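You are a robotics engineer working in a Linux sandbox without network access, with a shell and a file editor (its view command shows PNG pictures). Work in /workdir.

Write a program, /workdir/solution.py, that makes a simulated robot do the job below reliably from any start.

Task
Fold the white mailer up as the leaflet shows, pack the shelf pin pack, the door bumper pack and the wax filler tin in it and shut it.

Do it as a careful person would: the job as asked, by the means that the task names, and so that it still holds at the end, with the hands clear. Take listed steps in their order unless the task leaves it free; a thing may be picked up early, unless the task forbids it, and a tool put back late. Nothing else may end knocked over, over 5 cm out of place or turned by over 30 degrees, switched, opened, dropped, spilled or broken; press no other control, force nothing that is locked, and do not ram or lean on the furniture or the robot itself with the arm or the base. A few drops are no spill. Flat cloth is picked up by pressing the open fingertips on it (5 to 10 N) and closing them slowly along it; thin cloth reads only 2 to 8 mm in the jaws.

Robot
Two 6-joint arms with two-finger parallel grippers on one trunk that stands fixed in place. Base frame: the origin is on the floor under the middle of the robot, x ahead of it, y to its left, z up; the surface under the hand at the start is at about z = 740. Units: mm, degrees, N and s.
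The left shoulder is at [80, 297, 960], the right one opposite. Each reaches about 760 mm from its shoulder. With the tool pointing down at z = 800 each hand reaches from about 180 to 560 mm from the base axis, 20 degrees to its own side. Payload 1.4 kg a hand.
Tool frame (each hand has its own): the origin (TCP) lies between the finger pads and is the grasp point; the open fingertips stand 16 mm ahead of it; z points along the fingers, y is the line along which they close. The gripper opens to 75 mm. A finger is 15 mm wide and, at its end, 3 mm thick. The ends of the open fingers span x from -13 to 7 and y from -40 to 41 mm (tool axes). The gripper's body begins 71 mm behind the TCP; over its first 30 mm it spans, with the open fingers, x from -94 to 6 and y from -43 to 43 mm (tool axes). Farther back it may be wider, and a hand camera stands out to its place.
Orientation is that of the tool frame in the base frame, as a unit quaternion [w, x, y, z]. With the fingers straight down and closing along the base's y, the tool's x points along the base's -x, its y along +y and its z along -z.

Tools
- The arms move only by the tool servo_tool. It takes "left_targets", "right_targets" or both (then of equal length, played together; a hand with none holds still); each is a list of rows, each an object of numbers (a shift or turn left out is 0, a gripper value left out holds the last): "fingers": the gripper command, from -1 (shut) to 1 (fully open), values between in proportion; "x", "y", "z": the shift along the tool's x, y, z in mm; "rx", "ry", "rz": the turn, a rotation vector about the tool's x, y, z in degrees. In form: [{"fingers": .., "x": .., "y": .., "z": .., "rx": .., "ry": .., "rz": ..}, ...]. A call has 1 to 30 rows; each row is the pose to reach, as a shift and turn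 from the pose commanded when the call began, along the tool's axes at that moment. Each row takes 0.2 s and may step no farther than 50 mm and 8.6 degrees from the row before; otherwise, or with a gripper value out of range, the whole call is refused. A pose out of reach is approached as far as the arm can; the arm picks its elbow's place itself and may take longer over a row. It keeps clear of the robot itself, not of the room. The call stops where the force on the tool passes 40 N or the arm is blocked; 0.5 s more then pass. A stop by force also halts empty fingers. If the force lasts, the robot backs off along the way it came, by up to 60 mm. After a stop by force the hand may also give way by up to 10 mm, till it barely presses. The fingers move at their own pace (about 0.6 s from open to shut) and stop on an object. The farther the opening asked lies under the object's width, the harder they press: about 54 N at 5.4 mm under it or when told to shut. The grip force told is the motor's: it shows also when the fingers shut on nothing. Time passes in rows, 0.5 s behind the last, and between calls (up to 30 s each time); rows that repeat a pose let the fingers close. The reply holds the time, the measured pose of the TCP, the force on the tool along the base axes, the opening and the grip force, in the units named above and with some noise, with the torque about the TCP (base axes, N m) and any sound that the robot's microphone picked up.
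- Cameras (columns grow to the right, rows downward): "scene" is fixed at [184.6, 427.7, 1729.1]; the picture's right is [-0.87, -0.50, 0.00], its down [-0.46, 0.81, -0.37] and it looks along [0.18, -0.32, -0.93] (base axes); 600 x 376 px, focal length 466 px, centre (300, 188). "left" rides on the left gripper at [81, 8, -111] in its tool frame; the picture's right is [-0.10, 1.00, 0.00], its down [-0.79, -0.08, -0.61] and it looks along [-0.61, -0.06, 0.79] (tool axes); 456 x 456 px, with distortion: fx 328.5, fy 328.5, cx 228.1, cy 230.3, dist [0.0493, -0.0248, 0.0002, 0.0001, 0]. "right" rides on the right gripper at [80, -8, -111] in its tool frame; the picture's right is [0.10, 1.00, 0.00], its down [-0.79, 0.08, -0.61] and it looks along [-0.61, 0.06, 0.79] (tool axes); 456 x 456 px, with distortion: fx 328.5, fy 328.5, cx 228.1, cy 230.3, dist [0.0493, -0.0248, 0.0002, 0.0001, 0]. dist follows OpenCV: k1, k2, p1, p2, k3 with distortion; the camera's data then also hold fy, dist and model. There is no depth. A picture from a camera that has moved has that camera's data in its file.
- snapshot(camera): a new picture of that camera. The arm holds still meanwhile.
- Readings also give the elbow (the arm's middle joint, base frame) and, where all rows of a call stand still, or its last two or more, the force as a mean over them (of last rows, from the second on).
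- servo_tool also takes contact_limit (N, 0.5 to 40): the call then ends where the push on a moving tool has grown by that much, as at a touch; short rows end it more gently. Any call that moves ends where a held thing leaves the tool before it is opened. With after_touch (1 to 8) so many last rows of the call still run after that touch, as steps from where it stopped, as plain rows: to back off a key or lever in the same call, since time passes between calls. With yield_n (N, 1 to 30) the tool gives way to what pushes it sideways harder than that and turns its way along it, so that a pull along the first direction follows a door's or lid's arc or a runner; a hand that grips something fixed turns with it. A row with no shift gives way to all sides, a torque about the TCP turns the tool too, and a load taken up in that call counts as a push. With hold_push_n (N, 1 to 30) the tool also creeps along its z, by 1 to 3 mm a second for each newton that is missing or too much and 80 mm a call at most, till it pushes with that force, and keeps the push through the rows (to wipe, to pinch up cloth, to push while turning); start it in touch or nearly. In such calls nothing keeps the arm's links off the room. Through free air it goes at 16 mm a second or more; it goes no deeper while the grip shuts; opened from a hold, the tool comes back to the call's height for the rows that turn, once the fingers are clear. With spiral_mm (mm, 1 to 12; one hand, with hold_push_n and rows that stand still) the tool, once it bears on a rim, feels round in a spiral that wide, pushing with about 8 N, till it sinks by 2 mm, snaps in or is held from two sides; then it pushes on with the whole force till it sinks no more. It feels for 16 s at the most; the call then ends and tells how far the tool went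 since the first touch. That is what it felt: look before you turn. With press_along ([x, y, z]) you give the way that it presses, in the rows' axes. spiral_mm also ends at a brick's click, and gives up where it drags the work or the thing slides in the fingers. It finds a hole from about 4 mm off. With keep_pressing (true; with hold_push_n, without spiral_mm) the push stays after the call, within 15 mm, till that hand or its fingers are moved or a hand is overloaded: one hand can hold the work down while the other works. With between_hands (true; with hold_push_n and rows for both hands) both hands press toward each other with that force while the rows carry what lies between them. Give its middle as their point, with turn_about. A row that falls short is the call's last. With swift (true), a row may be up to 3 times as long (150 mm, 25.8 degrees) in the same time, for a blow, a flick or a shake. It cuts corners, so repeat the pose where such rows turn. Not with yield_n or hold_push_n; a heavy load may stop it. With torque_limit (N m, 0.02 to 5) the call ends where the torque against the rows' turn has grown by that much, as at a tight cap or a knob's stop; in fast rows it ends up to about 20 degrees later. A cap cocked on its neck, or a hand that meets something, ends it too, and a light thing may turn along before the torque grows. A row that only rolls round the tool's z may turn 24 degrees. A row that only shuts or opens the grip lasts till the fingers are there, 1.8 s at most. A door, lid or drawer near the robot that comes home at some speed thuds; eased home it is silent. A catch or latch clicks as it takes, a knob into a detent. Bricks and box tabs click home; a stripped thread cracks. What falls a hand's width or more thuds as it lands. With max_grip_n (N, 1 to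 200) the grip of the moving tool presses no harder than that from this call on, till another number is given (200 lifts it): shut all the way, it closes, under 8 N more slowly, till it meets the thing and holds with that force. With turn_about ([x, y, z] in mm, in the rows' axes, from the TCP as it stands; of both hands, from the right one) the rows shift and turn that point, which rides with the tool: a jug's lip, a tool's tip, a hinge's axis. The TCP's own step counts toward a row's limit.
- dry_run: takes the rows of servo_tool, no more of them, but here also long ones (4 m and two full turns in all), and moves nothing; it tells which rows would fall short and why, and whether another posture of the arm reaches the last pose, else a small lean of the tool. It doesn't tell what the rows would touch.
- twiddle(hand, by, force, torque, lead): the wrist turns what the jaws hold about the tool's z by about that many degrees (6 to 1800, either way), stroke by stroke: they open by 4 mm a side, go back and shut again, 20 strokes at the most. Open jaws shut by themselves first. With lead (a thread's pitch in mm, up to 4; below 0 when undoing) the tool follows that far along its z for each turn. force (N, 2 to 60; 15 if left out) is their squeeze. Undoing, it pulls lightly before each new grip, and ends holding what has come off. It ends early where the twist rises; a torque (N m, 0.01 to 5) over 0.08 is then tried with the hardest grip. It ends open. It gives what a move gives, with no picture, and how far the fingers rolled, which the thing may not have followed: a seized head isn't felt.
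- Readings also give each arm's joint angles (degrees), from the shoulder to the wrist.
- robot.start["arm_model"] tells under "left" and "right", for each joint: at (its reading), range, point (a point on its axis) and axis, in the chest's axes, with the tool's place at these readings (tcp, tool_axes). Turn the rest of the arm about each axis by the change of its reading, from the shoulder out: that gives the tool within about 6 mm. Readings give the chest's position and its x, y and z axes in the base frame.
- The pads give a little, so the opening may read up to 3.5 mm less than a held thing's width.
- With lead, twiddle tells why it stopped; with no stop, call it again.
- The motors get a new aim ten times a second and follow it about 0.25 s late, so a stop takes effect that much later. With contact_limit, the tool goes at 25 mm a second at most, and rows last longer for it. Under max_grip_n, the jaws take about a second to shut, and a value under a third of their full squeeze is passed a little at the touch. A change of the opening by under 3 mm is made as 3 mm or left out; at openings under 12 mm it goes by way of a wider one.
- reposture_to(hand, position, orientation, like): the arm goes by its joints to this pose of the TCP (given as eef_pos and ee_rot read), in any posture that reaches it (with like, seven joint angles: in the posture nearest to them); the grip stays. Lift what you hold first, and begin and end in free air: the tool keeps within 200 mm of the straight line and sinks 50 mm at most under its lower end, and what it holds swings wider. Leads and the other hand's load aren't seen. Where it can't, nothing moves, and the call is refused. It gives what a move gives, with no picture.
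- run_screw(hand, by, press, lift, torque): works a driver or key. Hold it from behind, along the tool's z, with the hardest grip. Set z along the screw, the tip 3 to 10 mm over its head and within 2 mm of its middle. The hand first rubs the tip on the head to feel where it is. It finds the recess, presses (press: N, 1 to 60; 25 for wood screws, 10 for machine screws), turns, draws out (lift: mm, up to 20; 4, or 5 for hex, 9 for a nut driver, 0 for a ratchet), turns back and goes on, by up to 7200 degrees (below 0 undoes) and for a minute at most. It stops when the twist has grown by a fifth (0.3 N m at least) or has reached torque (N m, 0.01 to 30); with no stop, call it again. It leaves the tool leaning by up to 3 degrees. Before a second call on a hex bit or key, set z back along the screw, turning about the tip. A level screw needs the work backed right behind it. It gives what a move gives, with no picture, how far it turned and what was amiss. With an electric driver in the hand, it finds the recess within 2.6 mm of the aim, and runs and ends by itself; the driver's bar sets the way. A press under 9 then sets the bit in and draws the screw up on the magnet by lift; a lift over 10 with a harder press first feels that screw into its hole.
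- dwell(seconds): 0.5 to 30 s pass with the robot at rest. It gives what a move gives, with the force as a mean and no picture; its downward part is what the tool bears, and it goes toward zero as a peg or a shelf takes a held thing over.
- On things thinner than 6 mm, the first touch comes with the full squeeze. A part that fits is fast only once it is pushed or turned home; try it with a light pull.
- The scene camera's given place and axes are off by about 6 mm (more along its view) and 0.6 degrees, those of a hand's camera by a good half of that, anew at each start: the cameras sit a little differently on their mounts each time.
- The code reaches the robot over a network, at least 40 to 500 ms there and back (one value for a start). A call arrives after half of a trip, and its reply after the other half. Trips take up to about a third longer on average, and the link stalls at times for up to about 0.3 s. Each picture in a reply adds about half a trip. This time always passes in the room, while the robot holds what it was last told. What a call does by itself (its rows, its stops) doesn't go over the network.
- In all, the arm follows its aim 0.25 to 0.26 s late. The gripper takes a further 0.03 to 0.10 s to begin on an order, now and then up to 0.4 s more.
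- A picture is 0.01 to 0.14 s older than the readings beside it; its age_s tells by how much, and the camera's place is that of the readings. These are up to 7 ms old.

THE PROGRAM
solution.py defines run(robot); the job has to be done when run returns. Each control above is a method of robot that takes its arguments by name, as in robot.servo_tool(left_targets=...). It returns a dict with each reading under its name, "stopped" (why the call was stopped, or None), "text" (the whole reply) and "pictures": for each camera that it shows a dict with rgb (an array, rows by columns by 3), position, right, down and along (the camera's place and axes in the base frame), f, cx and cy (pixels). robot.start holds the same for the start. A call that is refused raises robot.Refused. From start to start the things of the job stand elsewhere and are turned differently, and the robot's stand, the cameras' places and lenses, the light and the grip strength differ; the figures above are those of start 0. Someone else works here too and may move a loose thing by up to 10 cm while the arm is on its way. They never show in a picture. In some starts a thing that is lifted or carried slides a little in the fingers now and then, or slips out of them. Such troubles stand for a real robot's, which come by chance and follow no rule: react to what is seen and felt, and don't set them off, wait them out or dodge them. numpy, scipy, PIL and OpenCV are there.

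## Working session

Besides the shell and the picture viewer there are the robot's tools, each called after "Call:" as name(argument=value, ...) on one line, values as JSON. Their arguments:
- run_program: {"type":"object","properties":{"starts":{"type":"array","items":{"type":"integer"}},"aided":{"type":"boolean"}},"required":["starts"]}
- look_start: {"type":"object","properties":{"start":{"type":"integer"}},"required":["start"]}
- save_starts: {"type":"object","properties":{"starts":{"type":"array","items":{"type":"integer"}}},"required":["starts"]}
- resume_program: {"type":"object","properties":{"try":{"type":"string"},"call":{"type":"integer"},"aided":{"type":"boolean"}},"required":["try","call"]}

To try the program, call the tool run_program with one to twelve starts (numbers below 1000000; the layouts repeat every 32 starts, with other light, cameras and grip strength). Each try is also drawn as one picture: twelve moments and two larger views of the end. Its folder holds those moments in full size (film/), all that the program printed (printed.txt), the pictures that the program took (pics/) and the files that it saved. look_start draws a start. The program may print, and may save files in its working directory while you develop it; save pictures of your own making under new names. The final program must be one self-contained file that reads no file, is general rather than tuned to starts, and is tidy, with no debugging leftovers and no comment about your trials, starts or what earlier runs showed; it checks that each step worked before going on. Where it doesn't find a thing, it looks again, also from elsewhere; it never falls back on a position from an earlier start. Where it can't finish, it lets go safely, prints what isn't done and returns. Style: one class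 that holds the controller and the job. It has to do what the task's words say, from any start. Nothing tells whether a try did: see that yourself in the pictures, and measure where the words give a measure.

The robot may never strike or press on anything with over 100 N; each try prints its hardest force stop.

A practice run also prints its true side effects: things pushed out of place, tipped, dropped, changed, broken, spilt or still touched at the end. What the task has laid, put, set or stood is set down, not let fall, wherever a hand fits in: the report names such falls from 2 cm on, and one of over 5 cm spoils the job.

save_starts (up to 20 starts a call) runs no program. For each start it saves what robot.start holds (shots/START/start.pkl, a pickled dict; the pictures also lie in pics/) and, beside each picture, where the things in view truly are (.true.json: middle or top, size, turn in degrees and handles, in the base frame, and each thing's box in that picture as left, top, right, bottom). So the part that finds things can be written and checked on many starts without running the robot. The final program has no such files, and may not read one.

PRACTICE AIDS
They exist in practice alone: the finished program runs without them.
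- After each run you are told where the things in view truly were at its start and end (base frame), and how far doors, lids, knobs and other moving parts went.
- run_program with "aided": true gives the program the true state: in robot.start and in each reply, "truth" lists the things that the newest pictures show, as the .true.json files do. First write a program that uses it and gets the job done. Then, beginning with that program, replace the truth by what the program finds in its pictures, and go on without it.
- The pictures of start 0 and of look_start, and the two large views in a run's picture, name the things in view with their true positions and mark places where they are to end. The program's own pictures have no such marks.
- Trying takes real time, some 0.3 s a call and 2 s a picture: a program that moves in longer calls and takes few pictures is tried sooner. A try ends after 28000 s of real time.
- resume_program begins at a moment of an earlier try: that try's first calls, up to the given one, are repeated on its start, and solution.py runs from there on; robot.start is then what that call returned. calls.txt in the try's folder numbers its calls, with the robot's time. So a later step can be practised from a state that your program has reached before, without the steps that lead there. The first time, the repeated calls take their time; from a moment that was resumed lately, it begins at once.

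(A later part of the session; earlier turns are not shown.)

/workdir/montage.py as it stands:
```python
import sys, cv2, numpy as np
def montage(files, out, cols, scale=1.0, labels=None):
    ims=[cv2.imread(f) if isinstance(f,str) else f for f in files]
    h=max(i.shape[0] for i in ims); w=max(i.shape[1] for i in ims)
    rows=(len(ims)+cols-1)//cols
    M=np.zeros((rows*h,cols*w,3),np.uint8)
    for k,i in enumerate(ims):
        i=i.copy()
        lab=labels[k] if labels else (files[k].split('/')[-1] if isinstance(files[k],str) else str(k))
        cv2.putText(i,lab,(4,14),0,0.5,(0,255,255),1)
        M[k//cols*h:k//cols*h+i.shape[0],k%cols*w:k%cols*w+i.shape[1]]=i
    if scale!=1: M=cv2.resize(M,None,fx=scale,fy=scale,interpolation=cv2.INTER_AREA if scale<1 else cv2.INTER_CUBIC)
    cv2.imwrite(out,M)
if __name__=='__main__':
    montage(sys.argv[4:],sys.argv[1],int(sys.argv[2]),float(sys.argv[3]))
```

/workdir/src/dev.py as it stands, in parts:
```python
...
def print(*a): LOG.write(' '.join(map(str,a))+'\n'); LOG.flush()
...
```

```bash
cd /workdir; cat src/d_steps.py
```

```text
    # ---------------------------------------------------------------- folding

    def pinch_up(self, hand, name, width, tilt, along=0, lean=0):
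        """Creases a flap that lies on the table or stands at a slope: one fingertip presses on
        the crease, the other takes the flap's edge, and the hand tilts about the first."""
        H, start = self.hinge(name), self.angle[name]
        span = width * cos(start) + 2
        wide = min(74, span + (7 if start < 10 else 16))

        def at(t, gap, height=0.0):
            return self.across(H, -3, 0.5 + height, t, along, lean, gap / 2)

        def tips():
            """Heights of the fingertip on the crease and of the one at the edge."""
            T = self.actual(hand)
            out = T[:3, 1] * np.sign(T[:3, 1] @ H[:3, 0]) * self.opening(hand) / 2
            return apply(T, TIP)[2] - out[2], apply(T, TIP)[2] + out[2]

        level = 2
        self.travel({hand: at(level, wide, 10 + width * sin(start))}, {hand: wide}, max_grip_n=16)
        self.move(hand, at(level, wide, 7), step=12)
        self.settle(hand)
        self.move(hand, at(level, wide, -0.5), step=4)
        self.contact[hand] = apply(inv(self.aim(hand)) @ H, [-3, along * np.sign(H[0, 1]), 0])
        self.press(hand, 16)
        if start < 10:
            crease = tips()[0]
            self.move(hand, at(-7, wide, 5), swing=3)
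            table = tips()[1]
            level = np.degrees((table - crease) / wide)
            for _ in range(3):
                self.move(hand, at(level, wide), swing=2)
                miss = 0.5 - (tips()[1] - tips()[0] - table + crease)
                if abs(miss) < 0.3:
                    break
                level += np.degrees(miss / wide)
        if start < 10:
            self.move(hand, at(level, span - 2), gap=width - 4.5, wait=4)
        else:
            self.move(hand, at(level, span - 2), gap=0, wait=4, max_grip_n=10)
        self.fingers(hand, 0, 3, max_grip_n=10)
        self.note(f'pinched {np.array(tips()) - TABLE}', hand)
        span = max(self.opening(hand) + 2, span - 8)
        self.move(hand, [at(t, span) for t in np.linspace(level, tilt, 9)[1:]], swing=4)
        self.note('tilted', hand)
        self.dwell(3)
        free = min(74, width + 12)
        self.move(hand, at(tilt, free), gap=75, force=(0, 0, -4), wait=1)
        self.move(hand, [at(tilt, free, 8), at(tilt / 2, free, 14), at(0, free, 18)], force=(0, 0, 0))
        self.angle[name] = 0.6 * (start + tilt) - 7

    def stand_up(self, hand, name, width, along, leans):
        """Folds a flap so far over that it springs back to upright; ends holding it."""
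        for tilt in (46, 66):
            self.pinch_up(hand, name, width, tilt, along, leans[0])
            self.look_at(hand, name)
        H, depth, start = self.hinge(name), width - 30, self.angle[name]

        def at(a, lean, out=0.0):
            return self.across(H, (depth + out) * cos(a), (depth + out) * sin(a), a - 90, along, lean)

        start, lean = self.choose(hand, [(start + more, lean) for more in (2, 8, 14, 20) for lean in leans],
                                  lambda a, lean: [at(a, lean, 36), at(a, lean)])
        self.move(hand, at(start, lean, 36), gap=40)
        self.move(hand, at(start, lean), step=8)
        self.note(f'at {start:.0f} {lean}', hand)
        self.grip(hand, 35)
        self.note('gripped', hand)
        held = self.adopt(hand, name)
        H = self.hinge(name)
        self.move(hand, [H @ ry(-a) @ held for a in np.linspace(self.angle[name], 156, 20)], force=(0, 0, -4), wait=1)
        self.note('over', hand)
        self.dwell(8)
        self.move(hand, [H @ ry(-a) @ held for a in range(150, 94, -5)], force=(0, 0, 0))
        self.note('back', hand)
        self.angle[name] = 88

    def adopt(self, hand, name):
        """Takes the mailer's place and the flap's angle from the hand that holds the flap
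        by its faces. Tells the hand's pose in the flap's frame."""
        T = inv(self.hinge(name)) @ self.actual(hand)
        x, _, z = apply(T, TIP)
        self.angle[name] = heading([-T[0, 2], -T[2, 2]])
        self.box = shift(*(x - z * cos(self.angle[name]) / sin(self.angle[name])) * self.hinge(name)[:3, 0]) @ self.box
        return inv(self.panel(name)) @ self.actual(hand)

    def let_go(self, hand, gap=26, rise=45):
        self.fingers(hand, gap)
        self.move(hand, self.aim(hand) @ shift(z=-rise), force=(0, 0, 0))

    def carry(self, hands, stops):
        """Slides the mailer through poses (x, y, yaw) by what the hands hold of it."""
        held, path, at = {h: inv(self.box) @ self.aim(h) for h in hands}, [self.box], unflat(self.box)
        for stop in stops:
            n = int(abs(stop[2] - at[2]) / 10) + 1
            path += [flat(*(at + (np.array(stop) - at) * (i + 1) / n)) for i in range(n)]
            at = np.array(stop, float)
        self.move_both({h: [shift(z=3) @ B @ held[h] for B in path] + [path[-1] @ held[h]] for h in hands},
                       forces={h: (0, 0, 0) for h in hands}, step=16, swing=4)
        self.box = path[-1]

    def hold_down(self, hand, x, y, lean=35, toward=0, newtons=14):
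        """Pins the mailer to the table with shut fingertips at (x, y) of the box frame."""
        T = self.box @ shift(x, y, 2) @ tool(-90, lean, toward)
        self.travel({hand: shift(z=12) @ T}, {hand: 0}, max_grip_n=20)
        self.move(hand, T, step=6)
        self.press(hand, newtons)

    def twist_in(self, hand, name, radius, height, top, rest):
        """Takes an upright flap from above and rolls it about its crease, to `top` and back."""
        H = self.hinge(name)
        up = np.sign(H[2, 1])

        def at(a, rise=0.0):
            return H @ ry(-a) @ shift(radius, up * (height + rise)) @ rx(-90 * up) @ tool(180)

        start = self.angle[name]
        self.travel({hand: at(start, 45)}, {hand: 36}, height=apply(at(0, 55), TIP)[2] - TABLE)
        self.note('above', hand)
        self.move(hand, at(start), step=12)
        self.note('down', hand)
        self.grip(hand, 30)
        self.note('gripped', hand)
        self.move(hand, [at(a) for a in np.linspace(start, top, 24)[1:]], swing=8, wait=1)
        self.note('over', hand)
        self.dwell(8)
        self.move(hand, [at(a) for a in np.linspace(top, rest, 10)[1:]], swing=8)
        self.let_go(hand, 22)
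        self.angle[name] = rest

    def raise_back(self, hand):
        """Turns the back wall upright by the ear on the hand's side and keeps it there, pressed
        to the table. It takes two grips, as the wrist cannot follow a whole right angle."""
        def at(*where):
            return self.fin(hand, *where)

        for _ in range(4):
            start = self.angle['back']
            slant, = self.choose(hand, [(k,) for k in range(44, 92, 2)],
                                 lambda k: [at(start, k), self.raised(at(start, k, 36), 75)], room=4)
            top = min(92, 144 - slant)
            self.travel({hand: at(start, slant, 36)}, {hand: 30}, height=75)
            self.move(hand, at(start, slant), step=8)
            self.note(f'at {start} {slant}', hand)
            self.grip(hand, 50)
            self.note('gripped', hand)
            self.contact[hand] = apply(inv(self.aim(hand)) @ self.hinge('back'), [0, 90 * SIGN[hand], 0])
            self.move(hand, [at(a, slant) for a in np.linspace(start, top, 16)[1:]], force=(0, 0, -1), wait=1)
            self.note('raised', hand)
            if top == 92:
                break
            self.dwell(5)
            self.angle['back'] = 0.6 * top - 6
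            self.move(hand, [at(a, slant) for a in np.linspace(top, self.angle['back'], 7)[1:]], force=(0, 0, 0))
            self.let_go(hand, rise=36)
            self.look_at(hand, 'back')
        self.angle['back'] = 90

    def lift_side(self, hand):
        """Takes the creased inner wall by its faces and swings the whole side upright."""
        H, bend = self.hinge(hand + ' outer'), max(self.angle[hand + ' inner'] + 3, 34)

        def at(a, most, lean, reach=36.0):
            slope = min(a + bend, most)
            x, z = 71.8 * cos(a) + reach * cos(slope), 71.8 * sin(a) + reach * sin(slope)
            return self.across(H, x, z, slope - 90, 0, lean)

        way = self.choose(hand, [(most, lean) for most in (104, 96, 89, 82) for lean in (24, 18, 30)],
                          lambda *way: [at(0, *way, 90), at(0, *way), at(85, *way)], over=18)
        self.travel({hand: at(0, *way, 90)}, {hand: 28})
        self.move(hand, at(0, *way), step=10)
        self.note(way, hand)
        self.grip(hand, 30)
        self.note('gripped', hand)
        self.move(hand, [at(a, *way) for a in range(5, 86, 5)], step=12)
        self.note('lifted', hand)
        self.dwell(4)
        self.move(hand, [at(a, *way) for a in range(75, 44, -10)], step=14)
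        self.fingers(hand, 50)
        self.move(hand, at(45, *way, 85))
        self.angle[hand + ' outer'] = 42

    def roll_side(self, hand):
        """One finger pushes the inner wall over the top while the other drops outside the outer
        wall; the palm then presses the tabs home as the jaws close on both walls."""
        H, rest, bend = self.hinge(hand + ' outer'), self.angle[hand + ' outer'], self.angle[hand + ' inner'] + 3

        def at(outer, bent, tilt, gap, lean, along, off=2.0):
            frame = ry(-outer) @ shift(65) @ ry(-bent / 4) @ shift(6.8) @ ry(-bent * 3 / 4)
            x, _, z = apply(frame, (50, 0, -off))
            return self.across(H, x, z, -tilt, along, lean, gap / 2)

        def astride(z, gap):
            return self.across(H, 2 - gap / 2, z, 0, 24, 47)

        over = [(rest, bend, 45, 58, 25, 10, 22), (rest, bend, 48, 58, 28, 14), (60, bend + 3, 48, 60, 34, 20),
                (80, bend + 8, 46, 64, 40, 23), (92, 45, 42, 68, 45, 24), (93, 70, 30, 70, 47, 24), (93, 95, 16, 66, 47, 24),
                (92, 120, 6, 56, 47, 24), (91, 140, 0, 42, 47, 24), (90, 155, 0, 30, 47, 24)]
        self.move(hand, [shift(z=35) @ at(*over[0]), at(*over[0])], gap=58)
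        self.move(hand, [at(*k) for k in over[1:]], gap=[k[3] for k in over[1:]], step=9, swing=4)
        self.snap(R if hand == L else L)
        self.note('rolled', hand)
        self.move(hand, astride(16, 10.5), gap=[10], step=3, wait=2, force=(0, 0, -3), max_grip_n=50)
        self.grip(hand, 50)
        self.note('shut', hand)
        self.relax(hand)
        self.relax(hand)
        self.note(f'relaxed {turn_of(inv(astride(18, 10.5)) @ self.actual(hand))}', hand)
        self.fingers(hand, 15)
        self.heard, self.contact[hand] = '', PALM
        T = shift(z=TABLE + 72 - apply(self.aim(hand), PALM)[2]) @ self.aim(hand)
        self.move(hand, T, wait=2)
        self.note('open', hand)
        for newtons in (12, 20, 25, 29, 32, 35, 38, 41):
            self.move(hand, T, gap=9.8, force=self.box[:3, :3] @ (0, newtons / 5, -newtons), wait=5)
            self.note(f'{newtons} err {norm(self.read(hand)[:3, 3] - self.sent[hand][:3, 3]):.0f}', hand)
            if 'click' in self.heard or norm(self.reply[hand + '_force']) > 36:
                break
        self.press(hand, 8, 4)
        if 'click' not in self.heard:
            raise Trouble('no click')
        self.angle.update({hand + part: 90 for part in (' outer', ' top', ' inner', ' front ear', ' back ear')})

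    def fin(self, hand, a, slant, back=0.0):
        """Tool pose that holds the back ear on the hand's side while the back wall stands at `a`."""
        aside = SIGN[hand] * (90 + 26 * cos(self.angle[hand + ' back ear']))
        return self.hinge('back') @ ry(-a) @ shift(30, aside, 26) @ ry(90 - slant) @ tool(180) @ shift(z=-back)

    def step_turn(self):
        """Turns the blank till its front wall lies to the right, where the left hand can fold it."""
        self.locate()
        corners = np.vstack(self.footprint(self.box))
        self.near, self.far, self.left = corners[:, 0].min(), max(corners[:, 0].max(), 685), max(corners[:, 1].max(), 340)
        for _ in range(6):
            x, y, yaw = unflat(self.box)
            goal_x = max(410, self.near + 70)
            for goal_y in np.arange(150, self.left - 85, 10):
                goal_yaw = np.interp(goal_y, [150, 300], [-5, 20])
                stops = [(x, goal_y, yaw)] * int(goal_y > y + 10) + [(goal_x, goal_y, goal_yaw)]
                if self.room(self.route(stops)) > min(48, self.room([self.box]) - 2):
                    break
            self.note(f'goal {goal_x:.0f} {goal_y:.0f} {goal_yaw:.0f} room {self.room(self.route(stops)):.0f}')
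            if abs(x - goal_x) < 20 and abs(y - goal_y) < 30 and abs(yaw - goal_yaw) < 10:
                return self.park(R)
            self.drag(self.route(stops))
            self.travel({h: self.raised(self.aim(h), 100) for h in SIGN})
            self.locate()
        raise Trouble('the blank does not turn')

    def step_front(self):
        self.locate()
        self.stand_up(L, 'front', 64.3, -35, (0, 6, 12, 18))
        self.angle.update({'left front ear': -15, 'right front ear': -15})

    def step_carry(self):
        self.carry([L], [(400, 200, -50), (385, YC, -90)])
        self.let_go(L)

    def step_front_ears(self):
        self.locate()
        self.hold_down(R, 200, 25, 38)
        for side in (R, L):
            self.look_at(L, 'front')
            self.look_at(L, side + ' front ear')
            self.twist_in(L, side + ' front ear', 34, 38, 154, 92)

    def step_back_ears(self):
        for side in (R, L):
            self.locate()
            self.stand_up(L, side + ' back ear', 55.9, 34, (16, 22))
            self.let_go(L)

    def step_crease_sides(self):
        self.park(R)
        for side in (R, L):
            self.locate()
            self.pinch_up(L, side + ' inner', 65, 52, along=33, lean=10)
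            self.look_at(L, side + ' inner')

    def step_back(self):
        self.locate()
        self.hold_down(R, 128, -25, 42)
        self.raise_back(L)

    def step_hand_over(self):
        self.locate()
        self.press(L, 5)
        self.look_at(R, 'right back ear')
        self.travel({R: self.fin(R, 90, 44, 50)}, {R: 34})
        self.move(R, self.fin(R, 90, 44), step=8)
        self.grip(R, 50)
        self.note('gripped', R)
        self.contact[R] = apply(inv(self.aim(R)) @ self.hinge('back'), [0, -90, 0])
        self.carry([L, R], [(412, self.box[1, 3], -90)])
        self.let_go(L)
        H = self.hinge('back')
        self.move(R, H @ ry(4) @ inv(H) @ self.aim(R), force=(0, 0, -10), wait=3)
        self.snap('scene')
        self.note('held', R)

    def step_left_lift(self):
        self.locate()
        self.look_at(L, 'left inner')
        self.lift_side(L)

    def step_left_roll(self):
        self.look_at(L, 'left outer')
        self.look_at(L, 'left inner')
        self.roll_side(L)
        self.grip(L, 30)
        self.let_go(R)

    def step_right_lift(self):
        self.locate()
        self.look_at(R, 'right inner')
        self.lift_side(R)
        self.carry([L], [(385, 120, -90)])
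        self.press(L, 10)

    def step_right_roll(self):
        self.locate()
        self.look_at(R, 'right outer')
        self.look_at(R, 'right inner')
        self.roll_side(R)
        self.let_go(R, 24)
        self.snap(R)

    def footprint(self, box):
        """Outlines of all panels, seen from above."""
        return [apply(self.panel(name, box=box), np.c_[outline, np.zeros(len(outline))])[:, :2]
                for name, (_, _, outline) in PANELS.items()]

    def route(self, stops):
        """Poses that lead the mailer through stops (x, y, yaw), kept between the robot's bench
        and whatever stands at the back of the table."""
        path, at = [], unflat(self.box)
        for stop in stops:
            change = np.array(stop) - at
            n = int(max(abs(change[2]) / 8, norm(change[:2]) / 25)) + 1
            for x, y, yaw in at + np.outer(np.arange(1, n + 1) / n, change):
                xs = np.vstack(self.footprint(flat(0, 0, yaw)))[:, 0]
                path.append(flat(np.clip(x, 176 - xs.min(), self.far - xs.max()), y, yaw))
            at = at + change
        return path

    def room(self, path):
        """How near the mailer comes to the middle of a loose thing along a path."""
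        return min([-cv2.pointPolygonTest(outline.astype(np.float32), (float(x), float(y)), True)
                    for box in path for outline in self.footprint(box) for x, y, _ in self.things.values()] + [999])

    def pointing(self, hand, p):
        """Tool pose that points down at p and leans toward the shoulder as far as the reach calls for."""
        back = np.array([60, 300 * SIGN[hand]]) - p[:2]
        return shift(*p) @ tool(heading(back) - 70 * SIGN[hand], np.interp(norm(back), [330, 680], [0, 52]), heading(back))

    def drag(self, path):
        """Slides the flat blank along as much of a path as two pressed fingertips can do at one go."""
        path, options = [self.box] + path, {}
        spots = [(x, y) for x in (-200, -125, -60, 0, 60, 125, 200) for y in (-95, -30, 30, 95, 185, 270)
                 if abs(x) <= (200 if abs(y) < 50 else 125 if y < 100 else 60 if y < 200 else 0)]
        for hand in SIGN:
            options[hand] = []
            for spot in spots:
                poses, balls = [], []
                for p in (apply(box, (*spot, 2)) for box in path):
                    q, room = inverse(hand, self.pointing(hand, p))
                    if room < 15 or clearance({hand: q}) < 20 or p[0] < self.near + 15 or p[1] > self.left - 15:
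                        break
                    poses.append(forward(hand, q))
                    balls.append(spheres(hand, q))
                options[hand].append((np.array(spot), poses, balls))
        best = (0, 0, None)
        for a, left, left_balls in options[L]:
            for b, right, right_balls in options[R]:
                gaps = [min((norm(p[:, None] - q) - r[:, None] - s).min(), p[0, 1] - q[0, 1] - 60)
                        for (p, r), (q, s) in zip(left_balls, right_balls)]
                n = np.argmax(np.array(gaps + [0]) < 15)
                best = max(best, (n, -abs(norm(a - b) - 240) - norm(a + b - (0, 90)) / 4, {L: left[:n], R: right[:n]}),
                           key=lambda choice: choice[:2])
        n, _, poses = best
        if n < 2:
            raise Trouble('the hands find no hold to slide the blank')
        self.travel({h: shift(z=12) @ poses[h][0] for h in SIGN}, {L: 0, R: 0}, max_grip_n=20)
        self.move_both({h: poses[h][:1] for h in SIGN}, step=5)
        self.play({h: [self.q[h]] * 4 for h in SIGN}, forces={h: (0, 0, -10) for h in SIGN})
        self.note('pressed', L)
        self.move_both({h: poses[h][1:] for h in SIGN}, step=14, wait=1)
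        self.close_in({h: poses[h][-1] for h in SIGN}, (20, 20, 0))
        self.note('dragged', L)
        self.note('dragged', R)
        self.play({h: [self.joints(h)] * 2 for h in SIGN}, forces={h: (0, 0, 0) for h in SIGN})
        self.box = path[n - 1]

    STEPS = ['turn', 'front', 'carry', 'front_ears', 'crease_sides', 'back_ears', 'back', 'hand_over', 'left_lift', 'left_roll', 'right_lift', 'right_roll']
```

```bash
cd /workdir; cat src/dev.py mk.py sim.py last.sh; ls; ls src ex; cat lay.py
```

```text
import sys, pickle, traceback, builtins
np.set_printoptions(precision=1,suppress=True,linewidth=200)
LOG=open('log.txt','w')
def print(*a): LOG.write(' '.join(map(str,a))+'\n'); LOG.flush()
OFF18={'left':[-0.88,-0.27,0.64,-0.7,-1.24,5.44],'right':[-0.34,0.2,-0.03,-0.53,-1.49,-3.37]}
def tname(n):
    n=n[13:].replace(' wall top',' top').replace(' wall','').replace('lid wing','wing').replace(' flap','')
    return n
def short(n): return ''.join(w[0] for w in n.split()) if ' ' in n else n
class Proxy:
    def __init__(s,r,n): s.r=r; s.n=n; s.start=r.start; s.Refused=r.Refused; s.truth={}; s.B=None; s.eat(r.start)
    def eat(s,r):
        for t in r.get('truth',[]):
            if 'now' in t and t['name'].startswith('white mailer '): s.truth[tname(t['name'])]=t['now']
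            if t['name']=='white mailer': s.B=(*t['centre'][:2],t['yaw'],t['tilt'])
            if not t['name'].startswith('white'): s.truth[t['name']]=t
    def __getattr__(s,name):
        def call(**k):
            r=getattr(s.r,name)(**k); s.n+=1; s.eat(r)
            if r.get('stopped') or r.get('heard'): print(f'  [{s.n}] !!',r.get('stopped') or '',r.get('heard',''))
            return r
        return call
JOINTS=False
class Dev(Job):
    seen={}
    def note(s,tag,hand=None):
        p=s.robot; ch={k:v for k,v in p.truth.items() if k in PANELS and abs(v-s.seen.get(k,0))>(0.5 if k in('back','front') else 1.4)}; s.seen.update(ch); o=''
        if p.B and p.B!=s.seen.get('B'): s.seen['B']=p.B; o=f' B{tuple(round(v) for v in p.B)}'
        if hand:
            Bi=inv(s.box); t=apply(Bi@s.actual(hand),TIP); e=t-apply(Bi@s.aim(hand),TIP)
            o=f'{hand[0]} {t.round().astype(int)} e{e.round().astype(int)} F{(Bi[:3,:3]@s.reply[hand+"_force"]).round().astype(int)} g{s.opening(hand)}/{s.reply[hand+"_grip_force"]:.0f}'+o
            if norm(e)>5 and JOINTS: o+=f' dq{s.joints(hand)-s.q[hand]} w{s.way[hand].round().astype(int)}'
        print(f'[{p.n}] {tag}',o,*[f'{short(k)}:{v:.0f}' for k,v in ch.items()])
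    def snap(s,cam): return s.robot.snapshot(camera=cam)
    if TRUTH:
        def locate(s):
            s.snap('scene'); s.box=flat(*s.robot.B[:3]); s.note('locate')
            s.things={k:(*t['centre'][:2],t.get('yaw',0)) for k,t in s.robot.truth.items() if k in('shelf pin pack','door bumper pack','wax filler tin')}
        def look_at(s,hand,name):
            s.snap(hand); s.note(f'look {name} (model {s.angle[name]:.0f})'); s.angle[name]=s.robot.truth.get(name,s.angle[name])
            if s.robot.B: s.box=flat(*s.robot.B[:3])
def run(robot):
    st=pickle.loads(STATE) if STATE else None
    p=Proxy(robot,st['n'] if st else 0); j=Dev(p); states={}
    if st: j.__dict__.update(st['job']); p.truth={**st['truth'],**p.truth}; p.B=p.B or st['B']; Dev.seen=dict(st['truth'])
    elif TRUTH:
        j.offset={h:np.array(o) for h,o in OFF18.items()}; j.q={h:j.joints(h) for h in SIGN}
    def keep(name):
        states[name]=pickle.dumps(dict(n=p.n,job={k:v for k,v in j.__dict__.items() if k not in('robot','reply')},truth=p.truth,B=p.B)); pickle.dump(states,open('states.pkl','wb'))
    steps=Job.STEPS[Job.STEPS.index(FIRST):]
    try:
        for name in steps:
            keep(name); print(f'== {name} [{p.n}] t={j.reply["time_s"]:.0f}')
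            if name==UNTIL: break
            getattr(j,'step_'+name)()
        else: keep('end'); print(f'== end [{p.n}] t={j.reply["time_s"]:.0f}')
    except Exception: print('  File '+' < '.join(f'{f.name}:{f.lineno}' for f in traceback.extract_tb(sys.exc_info()[2])[::-1])+'\n'+repr(sys.exc_info()[1]))
    if TRUTH: j.snap('scene'); j.note('last')
    return j
# mk.py [first [until [try [statename]]]] [-v]: build dev solution.py ; -v = vision instead of truth
import sys,glob,pickle,os
a=[x for x in sys.argv[1:] if x[:1]!='-']+['']*4
src=''.join(open(f).read() for f in sorted(glob.glob('src/[a-f]_*.py')))
st=None
if a[2]:
    d=glob.glob(f'runs/{a[2]}*')[0]; st=pickle.load(open(d+'/states.pkl','rb'))[a[3] or a[0]]; print('resume',os.path.basename(d),'call',pickle.loads(st)['n'])
open('solution.py','w').write(src+f'\nSTATE={st!r}\nFIRST={a[0]!r} or Job.STEPS[0]\nUNTIL={a[1]!r}\nYC={os.environ.get("YC",170)}\nTRUTH={"-v" not in sys.argv}\n'+open('src/dev.py').read()+''.join(open(f'ex/{x[2:]}.py').read() for x in sys.argv if x[:2]=='-x'))
# kinematic dry run of solution.py: reach, arm/bench clearance, hand body vs table and panels
import sys,pickle,numpy as np,cv2
src=open('solution.py').read().replace("LOG=open('log.txt','w')","LOG=open('/tmp/simlog.txt','w')").replace("'states.pkl','wb'","'/dev/null','wb'")
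G={}; exec(src,G); globals().update({k:v for k,v in G.items() if k not in('print','run') and k[0]!='_'})
BODY=np.array([[x,y,z] for x in(-94,-70,-44,-20,6) for y in(-43,-20,0,20,43) for z in(-71,-101)]+[[-44+32*cos(a),32*sin(a),z] for a in range(0,360,45) for z in(-125,-150,-185)],float)
CAMB=np.array([[81+x,y,-111+z] for x in(-21,21) for y in(-21,0,21) for z in(-18,12)],float)
def fingers(g): return np.array([[x,s*(g/2+t),z] for s in(1,-1) for z,xs,th in((16,(-2,6),2),(-9,(-14,6),7),(-40,(-34,-14,6),14),(-65,(-52,-22,6),20)) for x in xs for t in(0,th)],float)
class Fake:
    Refused=KeyError
    def __init__(s,st,B,items):
        s.items=items
        s.start=dict(st); s.t=0; s.job=None; s.B0=B; s.rep={}; s.n=0; s.start['truth']=[] if G['STATE'] else s.truth()
    def truth(s):
        b=s.B0 if s.job is None or not s.job.box[2,3] else unflat(s.job.box)
        if G['STATE'] and s.n<2: b=pickle.loads(G['STATE'])['B']
        return [dict(name='white mailer',centre=[b[0],b[1],741],yaw=b[2],tilt=0)]+s.items+([dict(name='white mailer '+k,now=v) for k,v in s.job.angle.items()] if s.job else [])
    def reply(s):
        r=dict(s.start); r['truth']=s.truth(); r['time_s']=s.t; r['stopped']=None; s.n+=1
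        for h,T in s.T.items():
            j=s.job; T=forward(h,j.q[h]-j.offset[h]); q=Rotation.from_matrix(T[:3,:3]).as_quat()
            r[h+'_eef_pos']=T[:3,3]; r[h+'_ee_rot']=[q[3],*q[:3]]; r[h+'_finger_gap']=max(j.gap[h],2.2)
        if s.job.force[L][2]<-25 or s.job.force[R][2]<-25: r['heard']='click, click'
        return r
    def worst(s,k,v,w=''):
        import inspect
        f=sys._getframe(); names=[]
        while f: names.append((f.f_code.co_name,f.f_lineno)); f=f.f_back
        step=[n for n,l in names if n.startswith('step_')]; sub=[f'{n}:{l}' for n,l in names if n not in('worst','check','servo_tool','call','stream','play','move','move_both','travel','hook')][0]
        d=s.rep.setdefault(step[0] if step else '-',{})
        if v<d.get(k,(1e9,))[0]: d[k]=(v,sub,w)
    def check(s,Q,gaps,transit):
        j=s.job; q=dict(j.q); n=len(next(iter(Q.values())))
        PF={k:inv(j.panel(k)) for k in PANELS} if j.box[2,3] else {}
        for i in range(n):
            q.update({h:Q[h][i] for h in Q}); s.worst('clear',clearance(q))
            for h in Q:
                T=forward(h,q[h]); qq,room=inverse(h,T); s.worst('room',room,h[0]+str(np.argmin(np.minimum(qq-LIMITS[:,0],LIMITS[:,1]-qq))))
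                P=apply(T,np.r_[BODY,CAMB+[0,8*SIGN[h],0]]); s.worst('table',P[:,2].min()-TABLE)
                if transit: P=np.r_[P,apply(T,fingers(j.gap[h]))]
                for k,F in PF.items():
                    p=apply(F,P); o=np.array(PANELS[k][2],np.float32); lo,hi=o.min(0),o.max(0)
                    d=np.hypot(norm(np.maximum(np.maximum(lo-p[:,:2],p[:,:2]-hi),0)),p[:,2]); m=d.argmin()
                    if abs(F[2,2])<.99 and d[m]<12: s.worst('panel',np.hypot(min(0,cv2.pointPolygonTest(o,tuple(map(float,p[m,:2])),True)),p[m,2])-1.5,f'{h[0]} {k} '+('body' if m<len(BODY) else 'cam' if m<len(BODY)+len(CAMB) else 'finger'))
    def servo_tool(s,**k):
        for h in s.T:
            T0=s.T[h]
            for w in k.get(h+'_targets',[]):
                T=T0@shift(w['x'],w['y'],w['z'])@turn([w['rx'],w['ry'],w['rz']]); D=inv(s.T[h])@T
                assert norm(D[:3,3])<50 and norm(turn_of(D))<8.6,(s.n,D)
                s.T[h]=T
        s.t+=.8+.2*len(k.get('left_targets',k.get('right_targets'))); return s.reply()
    def __getattr__(s,n): return lambda **k: s.reply()
import json,glob
N=int((sys.argv+[18])[1]); th={t['name']:t for g in glob.glob(f'shots/{N}/pics/*.true.json') for t in json.load(open(g))['things']}
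f=Fake(pickle.load(open(f'shots/{N}/start.pkl','rb')),[*th['white mailer']['centre'][:2],th['white mailer']['yaw']],[t for k,t in th.items() if k in('shelf pin pack','door bumper pack','wax filler tin')])
play=Job.play
def hook(j,Q,gaps=None,forces=None,**k):
    if f.job is None: f.job=j; f.T=dict(j.sent)
    f.check(Q,gaps,sys._getframe(2).f_code.co_name=='travel' and sys._getframe(1).f_locals.get('by_joints')); play(j,Q,gaps,forces,**k)
Job.play=hook; init=Job.__init__
def init2(j,r): init(j,r); f.T=dict(j.sent); f.job=None
Job.__init__=init2
rep0=f.reply
def rep1():
    if f.job is None: r=dict(f.start); r['truth']=[] if G['STATE'] else f.truth(); return r
    return rep0()
f.reply=rep1
G['run'](f)
for st,d in f.rep.items(): print(f'{st[5:]:12}',*[f'{k} {v[0]:.0f}'+(f' ({v[1]} {v[2]})' if v[0]<{'room':6,'clear':8,'table':10,'panel':8}[k] else '')+';' for k,v in d.items()])
t=open('/tmp/simlog.txt').read(); print(t[t.find('  File'):][-700:] if '  File' in t else 'ok', 'calls',f.n,'time',round(f.t))
#!/bin/bash
# usage: last.sh [cols] [scale] [glob]
cd /workdir; d=$(ls -d runs/* | sort | tail -1); echo $d; cut -c1-260 $d/log.txt
rm -f v/a.png; f=$(ls $d/pics/${3:-*}.png | grep -v '/000_'); [ -n "$f" ] && python3 montage.py v/a.png ${1:-5} ${2:-0.7} $f
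__pycache__
b.sh
chk.py
ctl.py
dry.pkl
ex
hit.pkl
k.pkl
kin.py
last.sh
lay.py
lib.py
log.py
log.txt
mk.py
mk.sh
montage.py
pics
runs
shots
sim.py
solution.py
src
st.py
start0
t1.py
t10.py
t2.py
t3.py
t4.py
t5.py
t6.py
t7.py
t8.py
t9.py
tail.py
v
vis0.py
ex:
e1.py
e10.py
e11.py
e12.py
e13.py
e14.py
e15.py
e16.py
e17.py
e18.py
e2.py
e3.py
e4.py
e5.py
e6.py
e7.py
e8.py
e9.py
x1.py
x2.py

src:
a_math.py
b_motion.py
d_steps.py
dev.py
from vis0 import *
import json,glob
L=[]
for s in range(32):
    th={}
    for f in glob.glob(f'shots/{s}/pics/*.true.json'):
        for t in json.load(open(f))['things']: th.setdefault(t['name']+(str(t.get('centre')) if 'mailer' not in t['name'] and t['name'] not in('shelf pin pack','door bumper pack','wax filler tin') else ''),t)
    L.append(th)
if __name__=='__main__':
    ims=[]
    for s,th in enumerate(L):
        im=np.full((270,300,3),255,np.uint8); px=lambda P:np.c_[150+(-np.asarray(P)[:,1]+100)*.3,270-(np.asarray(P)[:,0]-0)*.3].astype(np.int32)
        for n,t in th.items():
            if n=='white mailer':
                B=pose(Rz(t['yaw']),t['centre']); o=np.array([p for q in OUT[:-4] for p in q]); o=np.r_[o,o[::-1]*[-1,1]]
                cv2.polylines(im,[px(ap(B,np.c_[o,o[:,0]*0]))],True,(0,0,0),1); cv2.putText(im,f"{s}: {t['centre'][0]:.0f},{t['centre'][1]:.0f} {t['yaw']:.0f}",(2,12),0,.45,(0,0,200))
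            elif 'mailer' not in n and 'size' in t and 'centre' in t:
                B=pose(Rz(t.get('yaw',0)),t['centre']); a,b=np.array(t['size'][:2])/2
                col={'shelf':(255,0,0),'door ':(0,140,255),'wax f':(0,160,0)}.get(n[:5],(120,120,120))
                cv2.fillPoly(im,[px(ap(B,[[a,b,0],[-a,b,0],[-a,-b,0],[a,-b,0]]))],col)
        for y in(300,-300): cv2.circle(im,tuple(map(int,px([[60,y]])[0])),5,(0,0,255),-1)
        cv2.rectangle(im,(0,0),(299,269),(200,200,200)); ims.append(im)
    cv2.imwrite('v/a.png',np.vstack([np.hstack(ims[i:i+6]+[ims[0]*0]*(6-len(ims[i:i+6]))) for i in range(0,32,6)]))
```

```bash
cd /workdir
python3 lay.py; cp v/a.png v/layouts.png; ls runs/045_start18 runs/045_start18/pics | head -60; cat vis0.py
```

```text
runs/045_start18:
calls.txt
film
film.png
log.txt
pics
printed.txt
solution.py
states.pkl

runs/045_start18/pics:
278_scene.json
278_scene.png
280_right.json
280_right.png
289_scene.json
289_scene.png
290_scene.json
290_scene.png
291_left.json
291_left.png
301_left.json
301_left.png
302_left.json
302_left.png
307_right.json
307_right.png
323_scene.json
323_scene.png
324_right.json
324_right.png
336_scene.json
336_scene.png
337_right.json
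337_right.png
338_right.json
338_right.png
342_left.json
342_left.png
358_right.json
358_right.png
359_scene.json
359_scene.png
from lib import *
def campose(p): return pose(np.c_[p['right'],p['down'],p['along']],p['position'])
def ortho(T):
    U,_,V=np.linalg.svd(T[:3,:3]); return pose(U@V,T[:3,3])
def project(p,C,P):
    """C: pose of model in camera frame"""
    Q=ap(C,P); z=np.maximum(Q[...,2],1e-3); x=Q[...,0]/z; y=Q[...,1]/z
    if 'dist' in p:
        k1,k2,p1,p2,k3=p['dist']; r2=np.minimum(x*x+y*y,2.0); g=1+k1*r2+k2*r2*r2+k3*r2**3
        x,y=x*g+2*p1*x*y+p2*(r2+2*x*x),y*g+p1*(r2+2*y*y)+2*p2*x*y
    return np.stack([p['f']*x+p['cx'],p.get('fy',p['f'])*y+p['cy']],-1)
def rect(p,C,xr,yr,res,z=0):
    X,Y=np.meshgrid(np.arange(xr[0],xr[1],1/res),np.arange(yr[1],yr[0],-1/res))
    uv=project(p,C,np.stack([X,Y,X*0+z],-1)).astype(np.float32)
    return cv2.remap(p['rgb'],uv[...,0],uv[...,1],cv2.INTER_CUBIC)
from scipy.ndimage import map_coordinates
def sample_edges(polys,step=4.0):
    P=[];N=[]
    for poly in polys:
        poly=np.array(poly,float)
        for a,b in zip(poly[:-1],poly[1:]):
            L=np.linalg.norm(b-a)
            if L<5: continue
            n=max(1,int(L/step)); t=(b-a)/L
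            for s in (np.arange(n)+.5)/n:
                for m in (1,-1):
                    q=a+(b-a)*s; P.append([m*q[0],q[1],0]); N.append([m*t[1],-t[0],0])
    return np.array(P),np.array(N)
def exp6(x): return pose(Rot.from_rotvec(x[3:]).as_matrix(),x[:3])
def edge_find(g,uv,n2,rng):
    s=np.arange(-rng-2,rng+2.01,0.5)
    S=uv[:,None]+n2[:,None]*s[None,:,None]
    t2=np.c_[-n2[:,1],n2[:,0]]
    v=sum(map_coordinates(g,[S[...,1]+k*t2[:,None,1],S[...,0]+k*t2[:,None,0]],order=1,mode='nearest') for k in(-1,0,1))/3
    d=(v[:,:-4]-v[:,4:]); ss=s[2:-2]
    dd=d*(1-0.4*(ss/(rng+1))**2)
    k=np.clip(dd.argmax(1),1,len(ss)-2); i=np.arange(len(k))
    a,b,c=d[i,k-1],d[i,k],d[i,k+1]
    off=ss[k]+0.5*np.clip(0.5*(a-c)/np.minimum(a-2*b+c,-1e-6),-1,1)
    return off,b,v[i,np.maximum(k-1,0)]
def fit_pose(p,C,P,N,ranges=(25,18,12,8,5,3,2,2)):
    g=p['rgb'].astype(np.float32).mean(2); g=cv2.GaussianBlur(g,(0,0),0.6)
    white=np.percentile(g,85)
    dark=cv2.dilate(cv2.morphologyEx((g<0.42*white).astype(np.uint8),cv2.MORPH_OPEN,np.ones((11,11))),np.ones((9,9)))
    dark[215:,:]|=cv2.dilate(dark,np.ones((7,7)))[215:]
    for rng in ranges:
        uv=project(p,C,P); n2=project(p,C,P+np.cross([0,0,1],N)*0.5)-uv; n2=np.c_[n2[:,1],-n2[:,0]]; n2/=np.linalg.norm(n2,axis=1)[:,None]
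        n2*=np.sign(((project(p,C,P+N*.5)-uv)*n2).sum(1))[:,None]
        ok=(uv>4).all(1)&(uv<np.array(g.shape[::-1])-5).all(1)&(ap(C,P)[:,2]>20)
        off,st,inn=edge_find(g,uv,n2,rng)
        hit=np.clip((uv+n2*off[:,None]).astype(int),0,455)
        ok&=(st>0.08*white)&(inn>0.65*white)&(dark[hit[:,1],hit[:,0]]==0)
        J=np.stack([((project(p,C@exp6(np.eye(6)[k]*e),P)-uv)*n2).sum(1)/e for k,e in enumerate([.01]*3+[1e-4]*3)],1)[ok]
        r=off[ok]; x=np.zeros(6)
        for it in range(8):
            w=1/(1+((r-J@x)/(0.25*rng))**2)
            x=np.linalg.solve(J.T@(J*w[:,None])+np.diag([1e-2]*3+[1e3]*3)*rng/5,J.T@(w*r))
        C=C@exp6(x)
    return C,ok,off,uv,dark
OUT=[[(11,-125.8),(89,-125.8)],[(91,-123.9),(121.5,-121.7),(145.9,-108.2),(145.9,-68)],[(147,-62.7),(157,-62.7)],[(160,-58.7),(226.3,-55.7),(226.3,-46)],[(226.3,-19),(226.3,19)],[(226.3,46),(226.3,55.7),(160,58.7)],[(157,62.7),(147,62.7)],[(145.9,68),(145.9,108.2),(121.5,121.7),(100,123.3)],
 [(100,134),(110,142),(120,153.5),(130,168.5),(137,180),(137,219.8),(84,238.4)],[(77,248),(76.2,283)],[(56,303.2),(0,303.2)],[(83.8,20),(83.8,44.5)],[(88.2,44.5),(88.2,20)],[(83.8,-44.5),(83.8,-20)],[(88.2,-20),(88.2,-44.5)]]
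CAM={'left':None,'right':None}
def find_tip(p,guess):
    """apex of the dark finger near guess"""
    S=4; x0,y0=int(guess[0])-20,int(guess[1])-22
    g=p['rgb'][y0:y0+48,x0:x0+41].astype(np.float32).mean(2)
    g=cv2.resize(cv2.GaussianBlur(g,(0,0),.5),None,fx=S,fy=S,interpolation=cv2.INTER_CUBIC)
    lo=np.percentile(g[-10*S:],12); hi=np.median(g[:14*S])
    if hi<lo*1.5+10: return None
    n,lab=cv2.connectedComponents(cv2.morphologyEx((g<(lo+hi)/2).astype(np.uint8),cv2.MORPH_OPEN,np.ones((7,7))))
    b=lab[-1][lab[-1]>0]
    if not len(b): return None
    ys,xs=np.nonzero(lab==np.bincount(b).argmax()); t=ys.min()
    w=[(ys==t+k*S).sum()/S for k in(3,10)]
    return np.array([x0+(xs[ys<t+2*S].mean()+.5)/S-.5,y0+t/S-.5]),w
def ray(p,uv):
    K=np.array([[p['f'],0,p['cx']],[0,p.get('fy',p['f']),p['cy']],[0,0,1]])
    n=cv2.undistortPoints(np.asarray(uv,float).reshape(-1,1,2),K,np.asarray(p.get('dist',np.zeros(5)),float)).reshape(-1,2)
    return np.c_[n,np.ones(len(n))]
```

View /workdir/v/layouts.png

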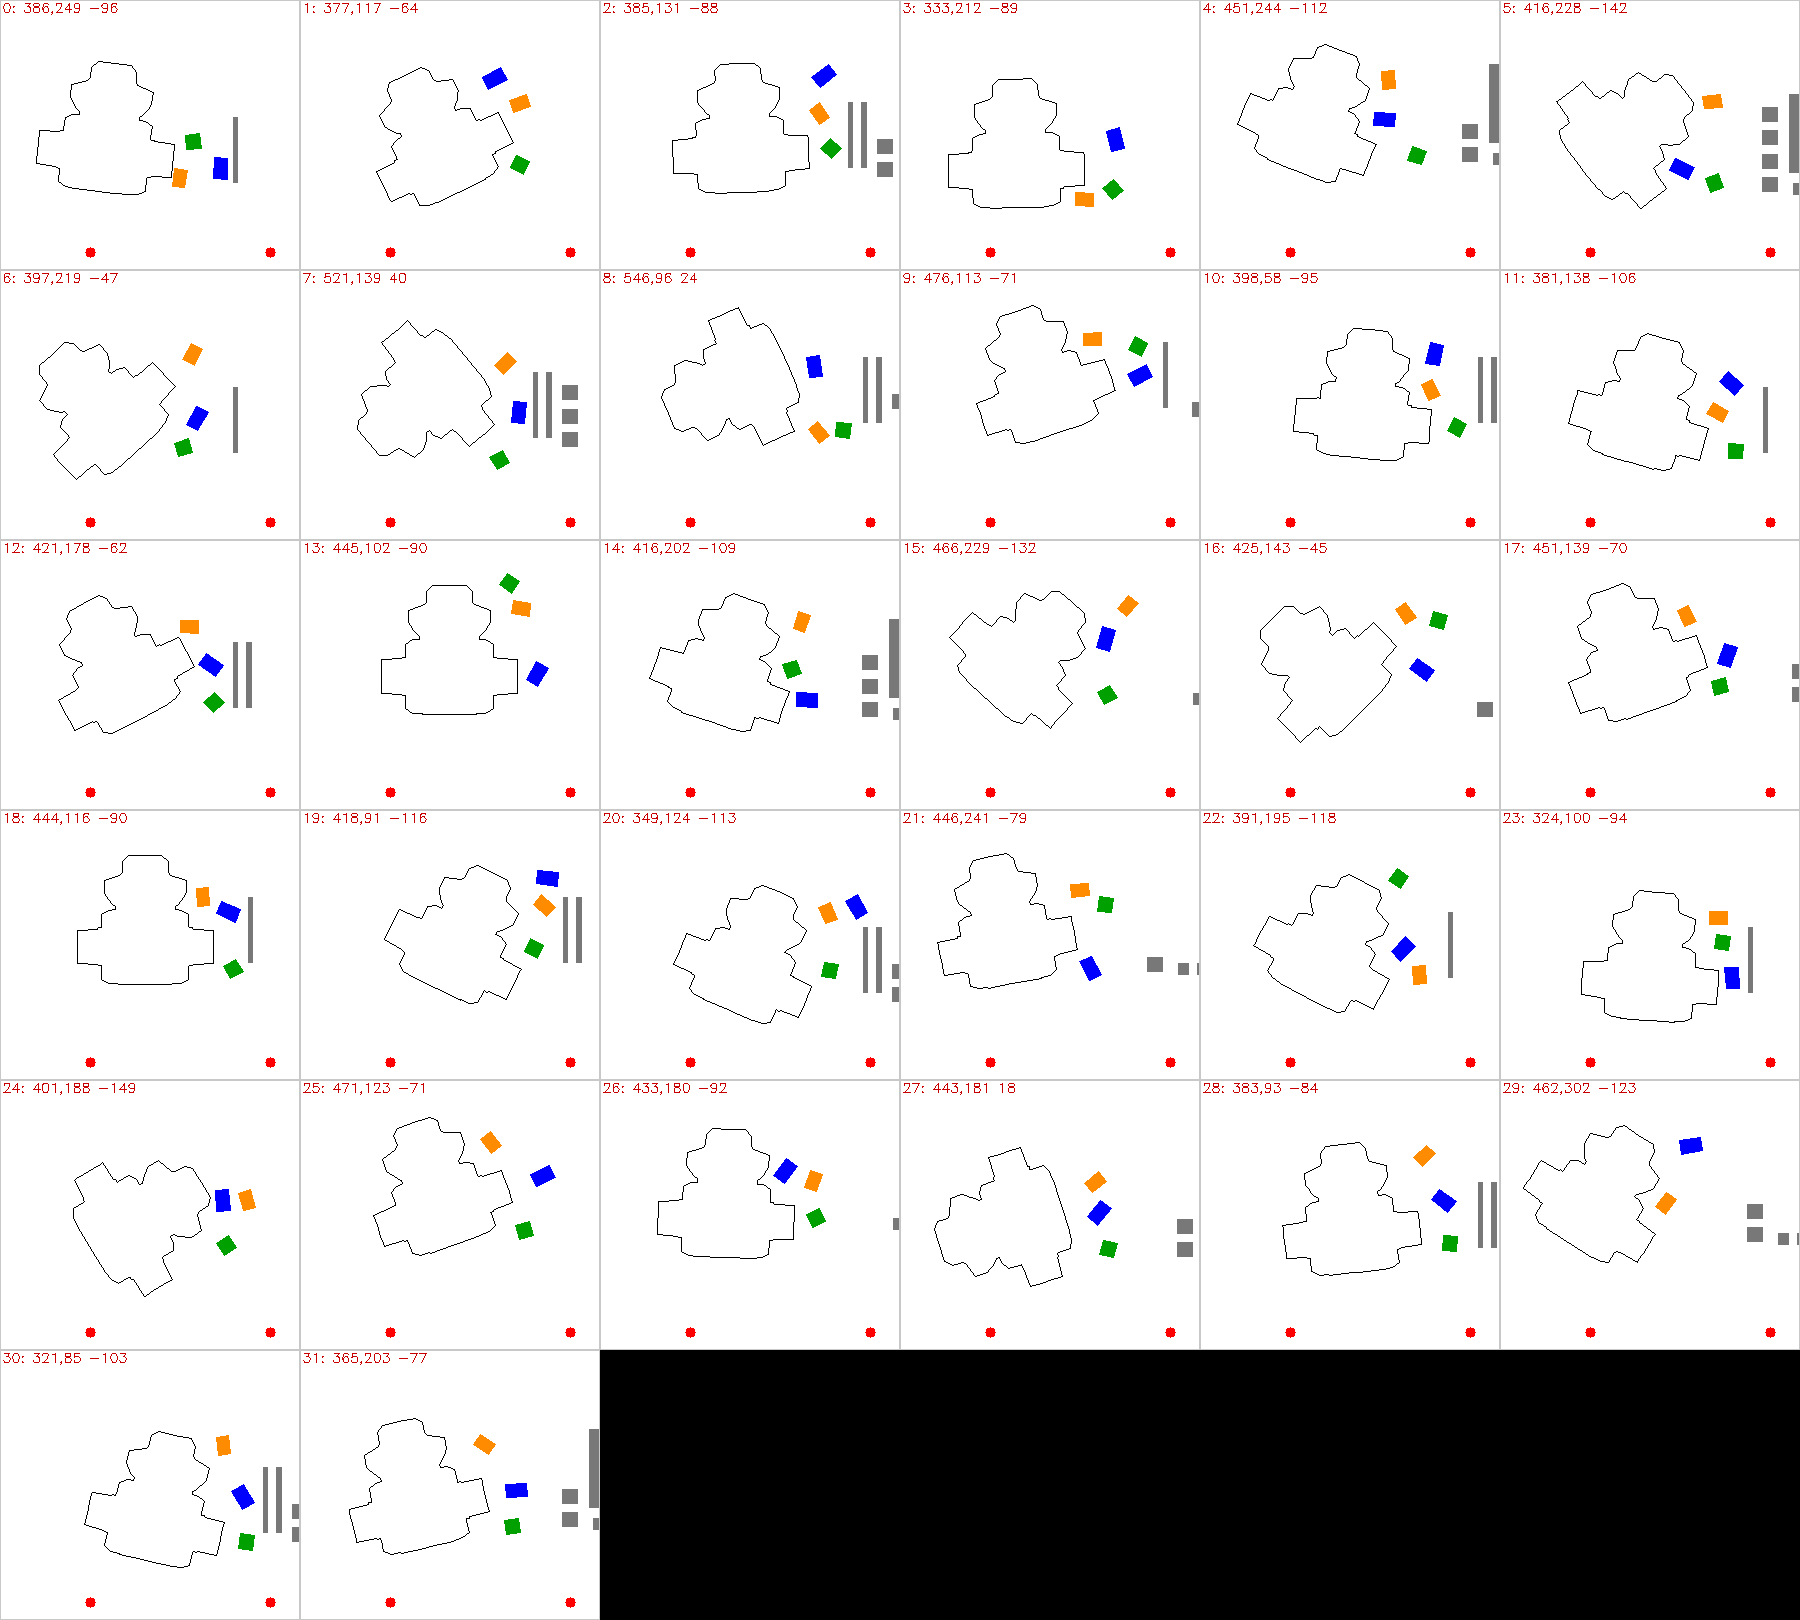

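```bash
cd /workdir; python3 montage.py v/a.png 3 1.0 runs/045_start18/pics/359_scene.png runs/045_start18/pics/358_right.png runs/045_start18/pics/342_left.png; ls v | head -40; python3 - <<'E'
import json,glob
th={}
for f in glob.glob('shots/18/pics/*.true.json'):
    for t in json.load(open(f))['things']: th.setdefault(t['name'],t)
for k,t in th.items():
    if 'ear' in k or 'wall' in k: continue
    print({a:b for a,b in t.items() if a!='box'})
E
```

```text
a.png
b.png
layouts.png
mos.npy
obs.pkl
obs18.pkl
{'name': 'white mailer', 'centre': [444.0, 116.0, 741.0], 'size': [186.0, 123.0, 3.0], 'yaw': -90.0, 'tilt': 0, 'foot_top_z': [740.0, 743.0]}
{'name': 'shelf pin pack', 'centre': [561.0, -162.0, 749.0], 'size': [45.0, 70.0, 18.0], 'yaw': 156.0, 'tilt': 0, 'foot_top_z': [740.0, 758.0]}
{'name': 'white mailer inside', 'top': [448.0, 116.0, 743.0], 'size': [142.0, 96.0], 'yaw': -90.0}
{'name': 'door bumper pack', 'centre': [611.0, -77.0, 748.0], 'size': [42.0, 60.0, 17.0], 'yaw': -87.0, 'tilt': 0, 'foot_top_z': [740.0, 757.0]}
{'name': 'wax filler tin', 'centre': [370.0, -177.0, 749.0], 'size': [48.0, 48.0, 18.0], 'yaw': -148.0, 'tilt': 0, 'foot_top_z': [740.0, 758.0]}
{'name': 'black liner', 'centre': [500.0, -235.0, 747.0], 'size': [215.0, 15.0, 14.0], 'yaw': 0.0, 'tilt': 0, 'foot_top_z': [740.0, 754.0]}
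```

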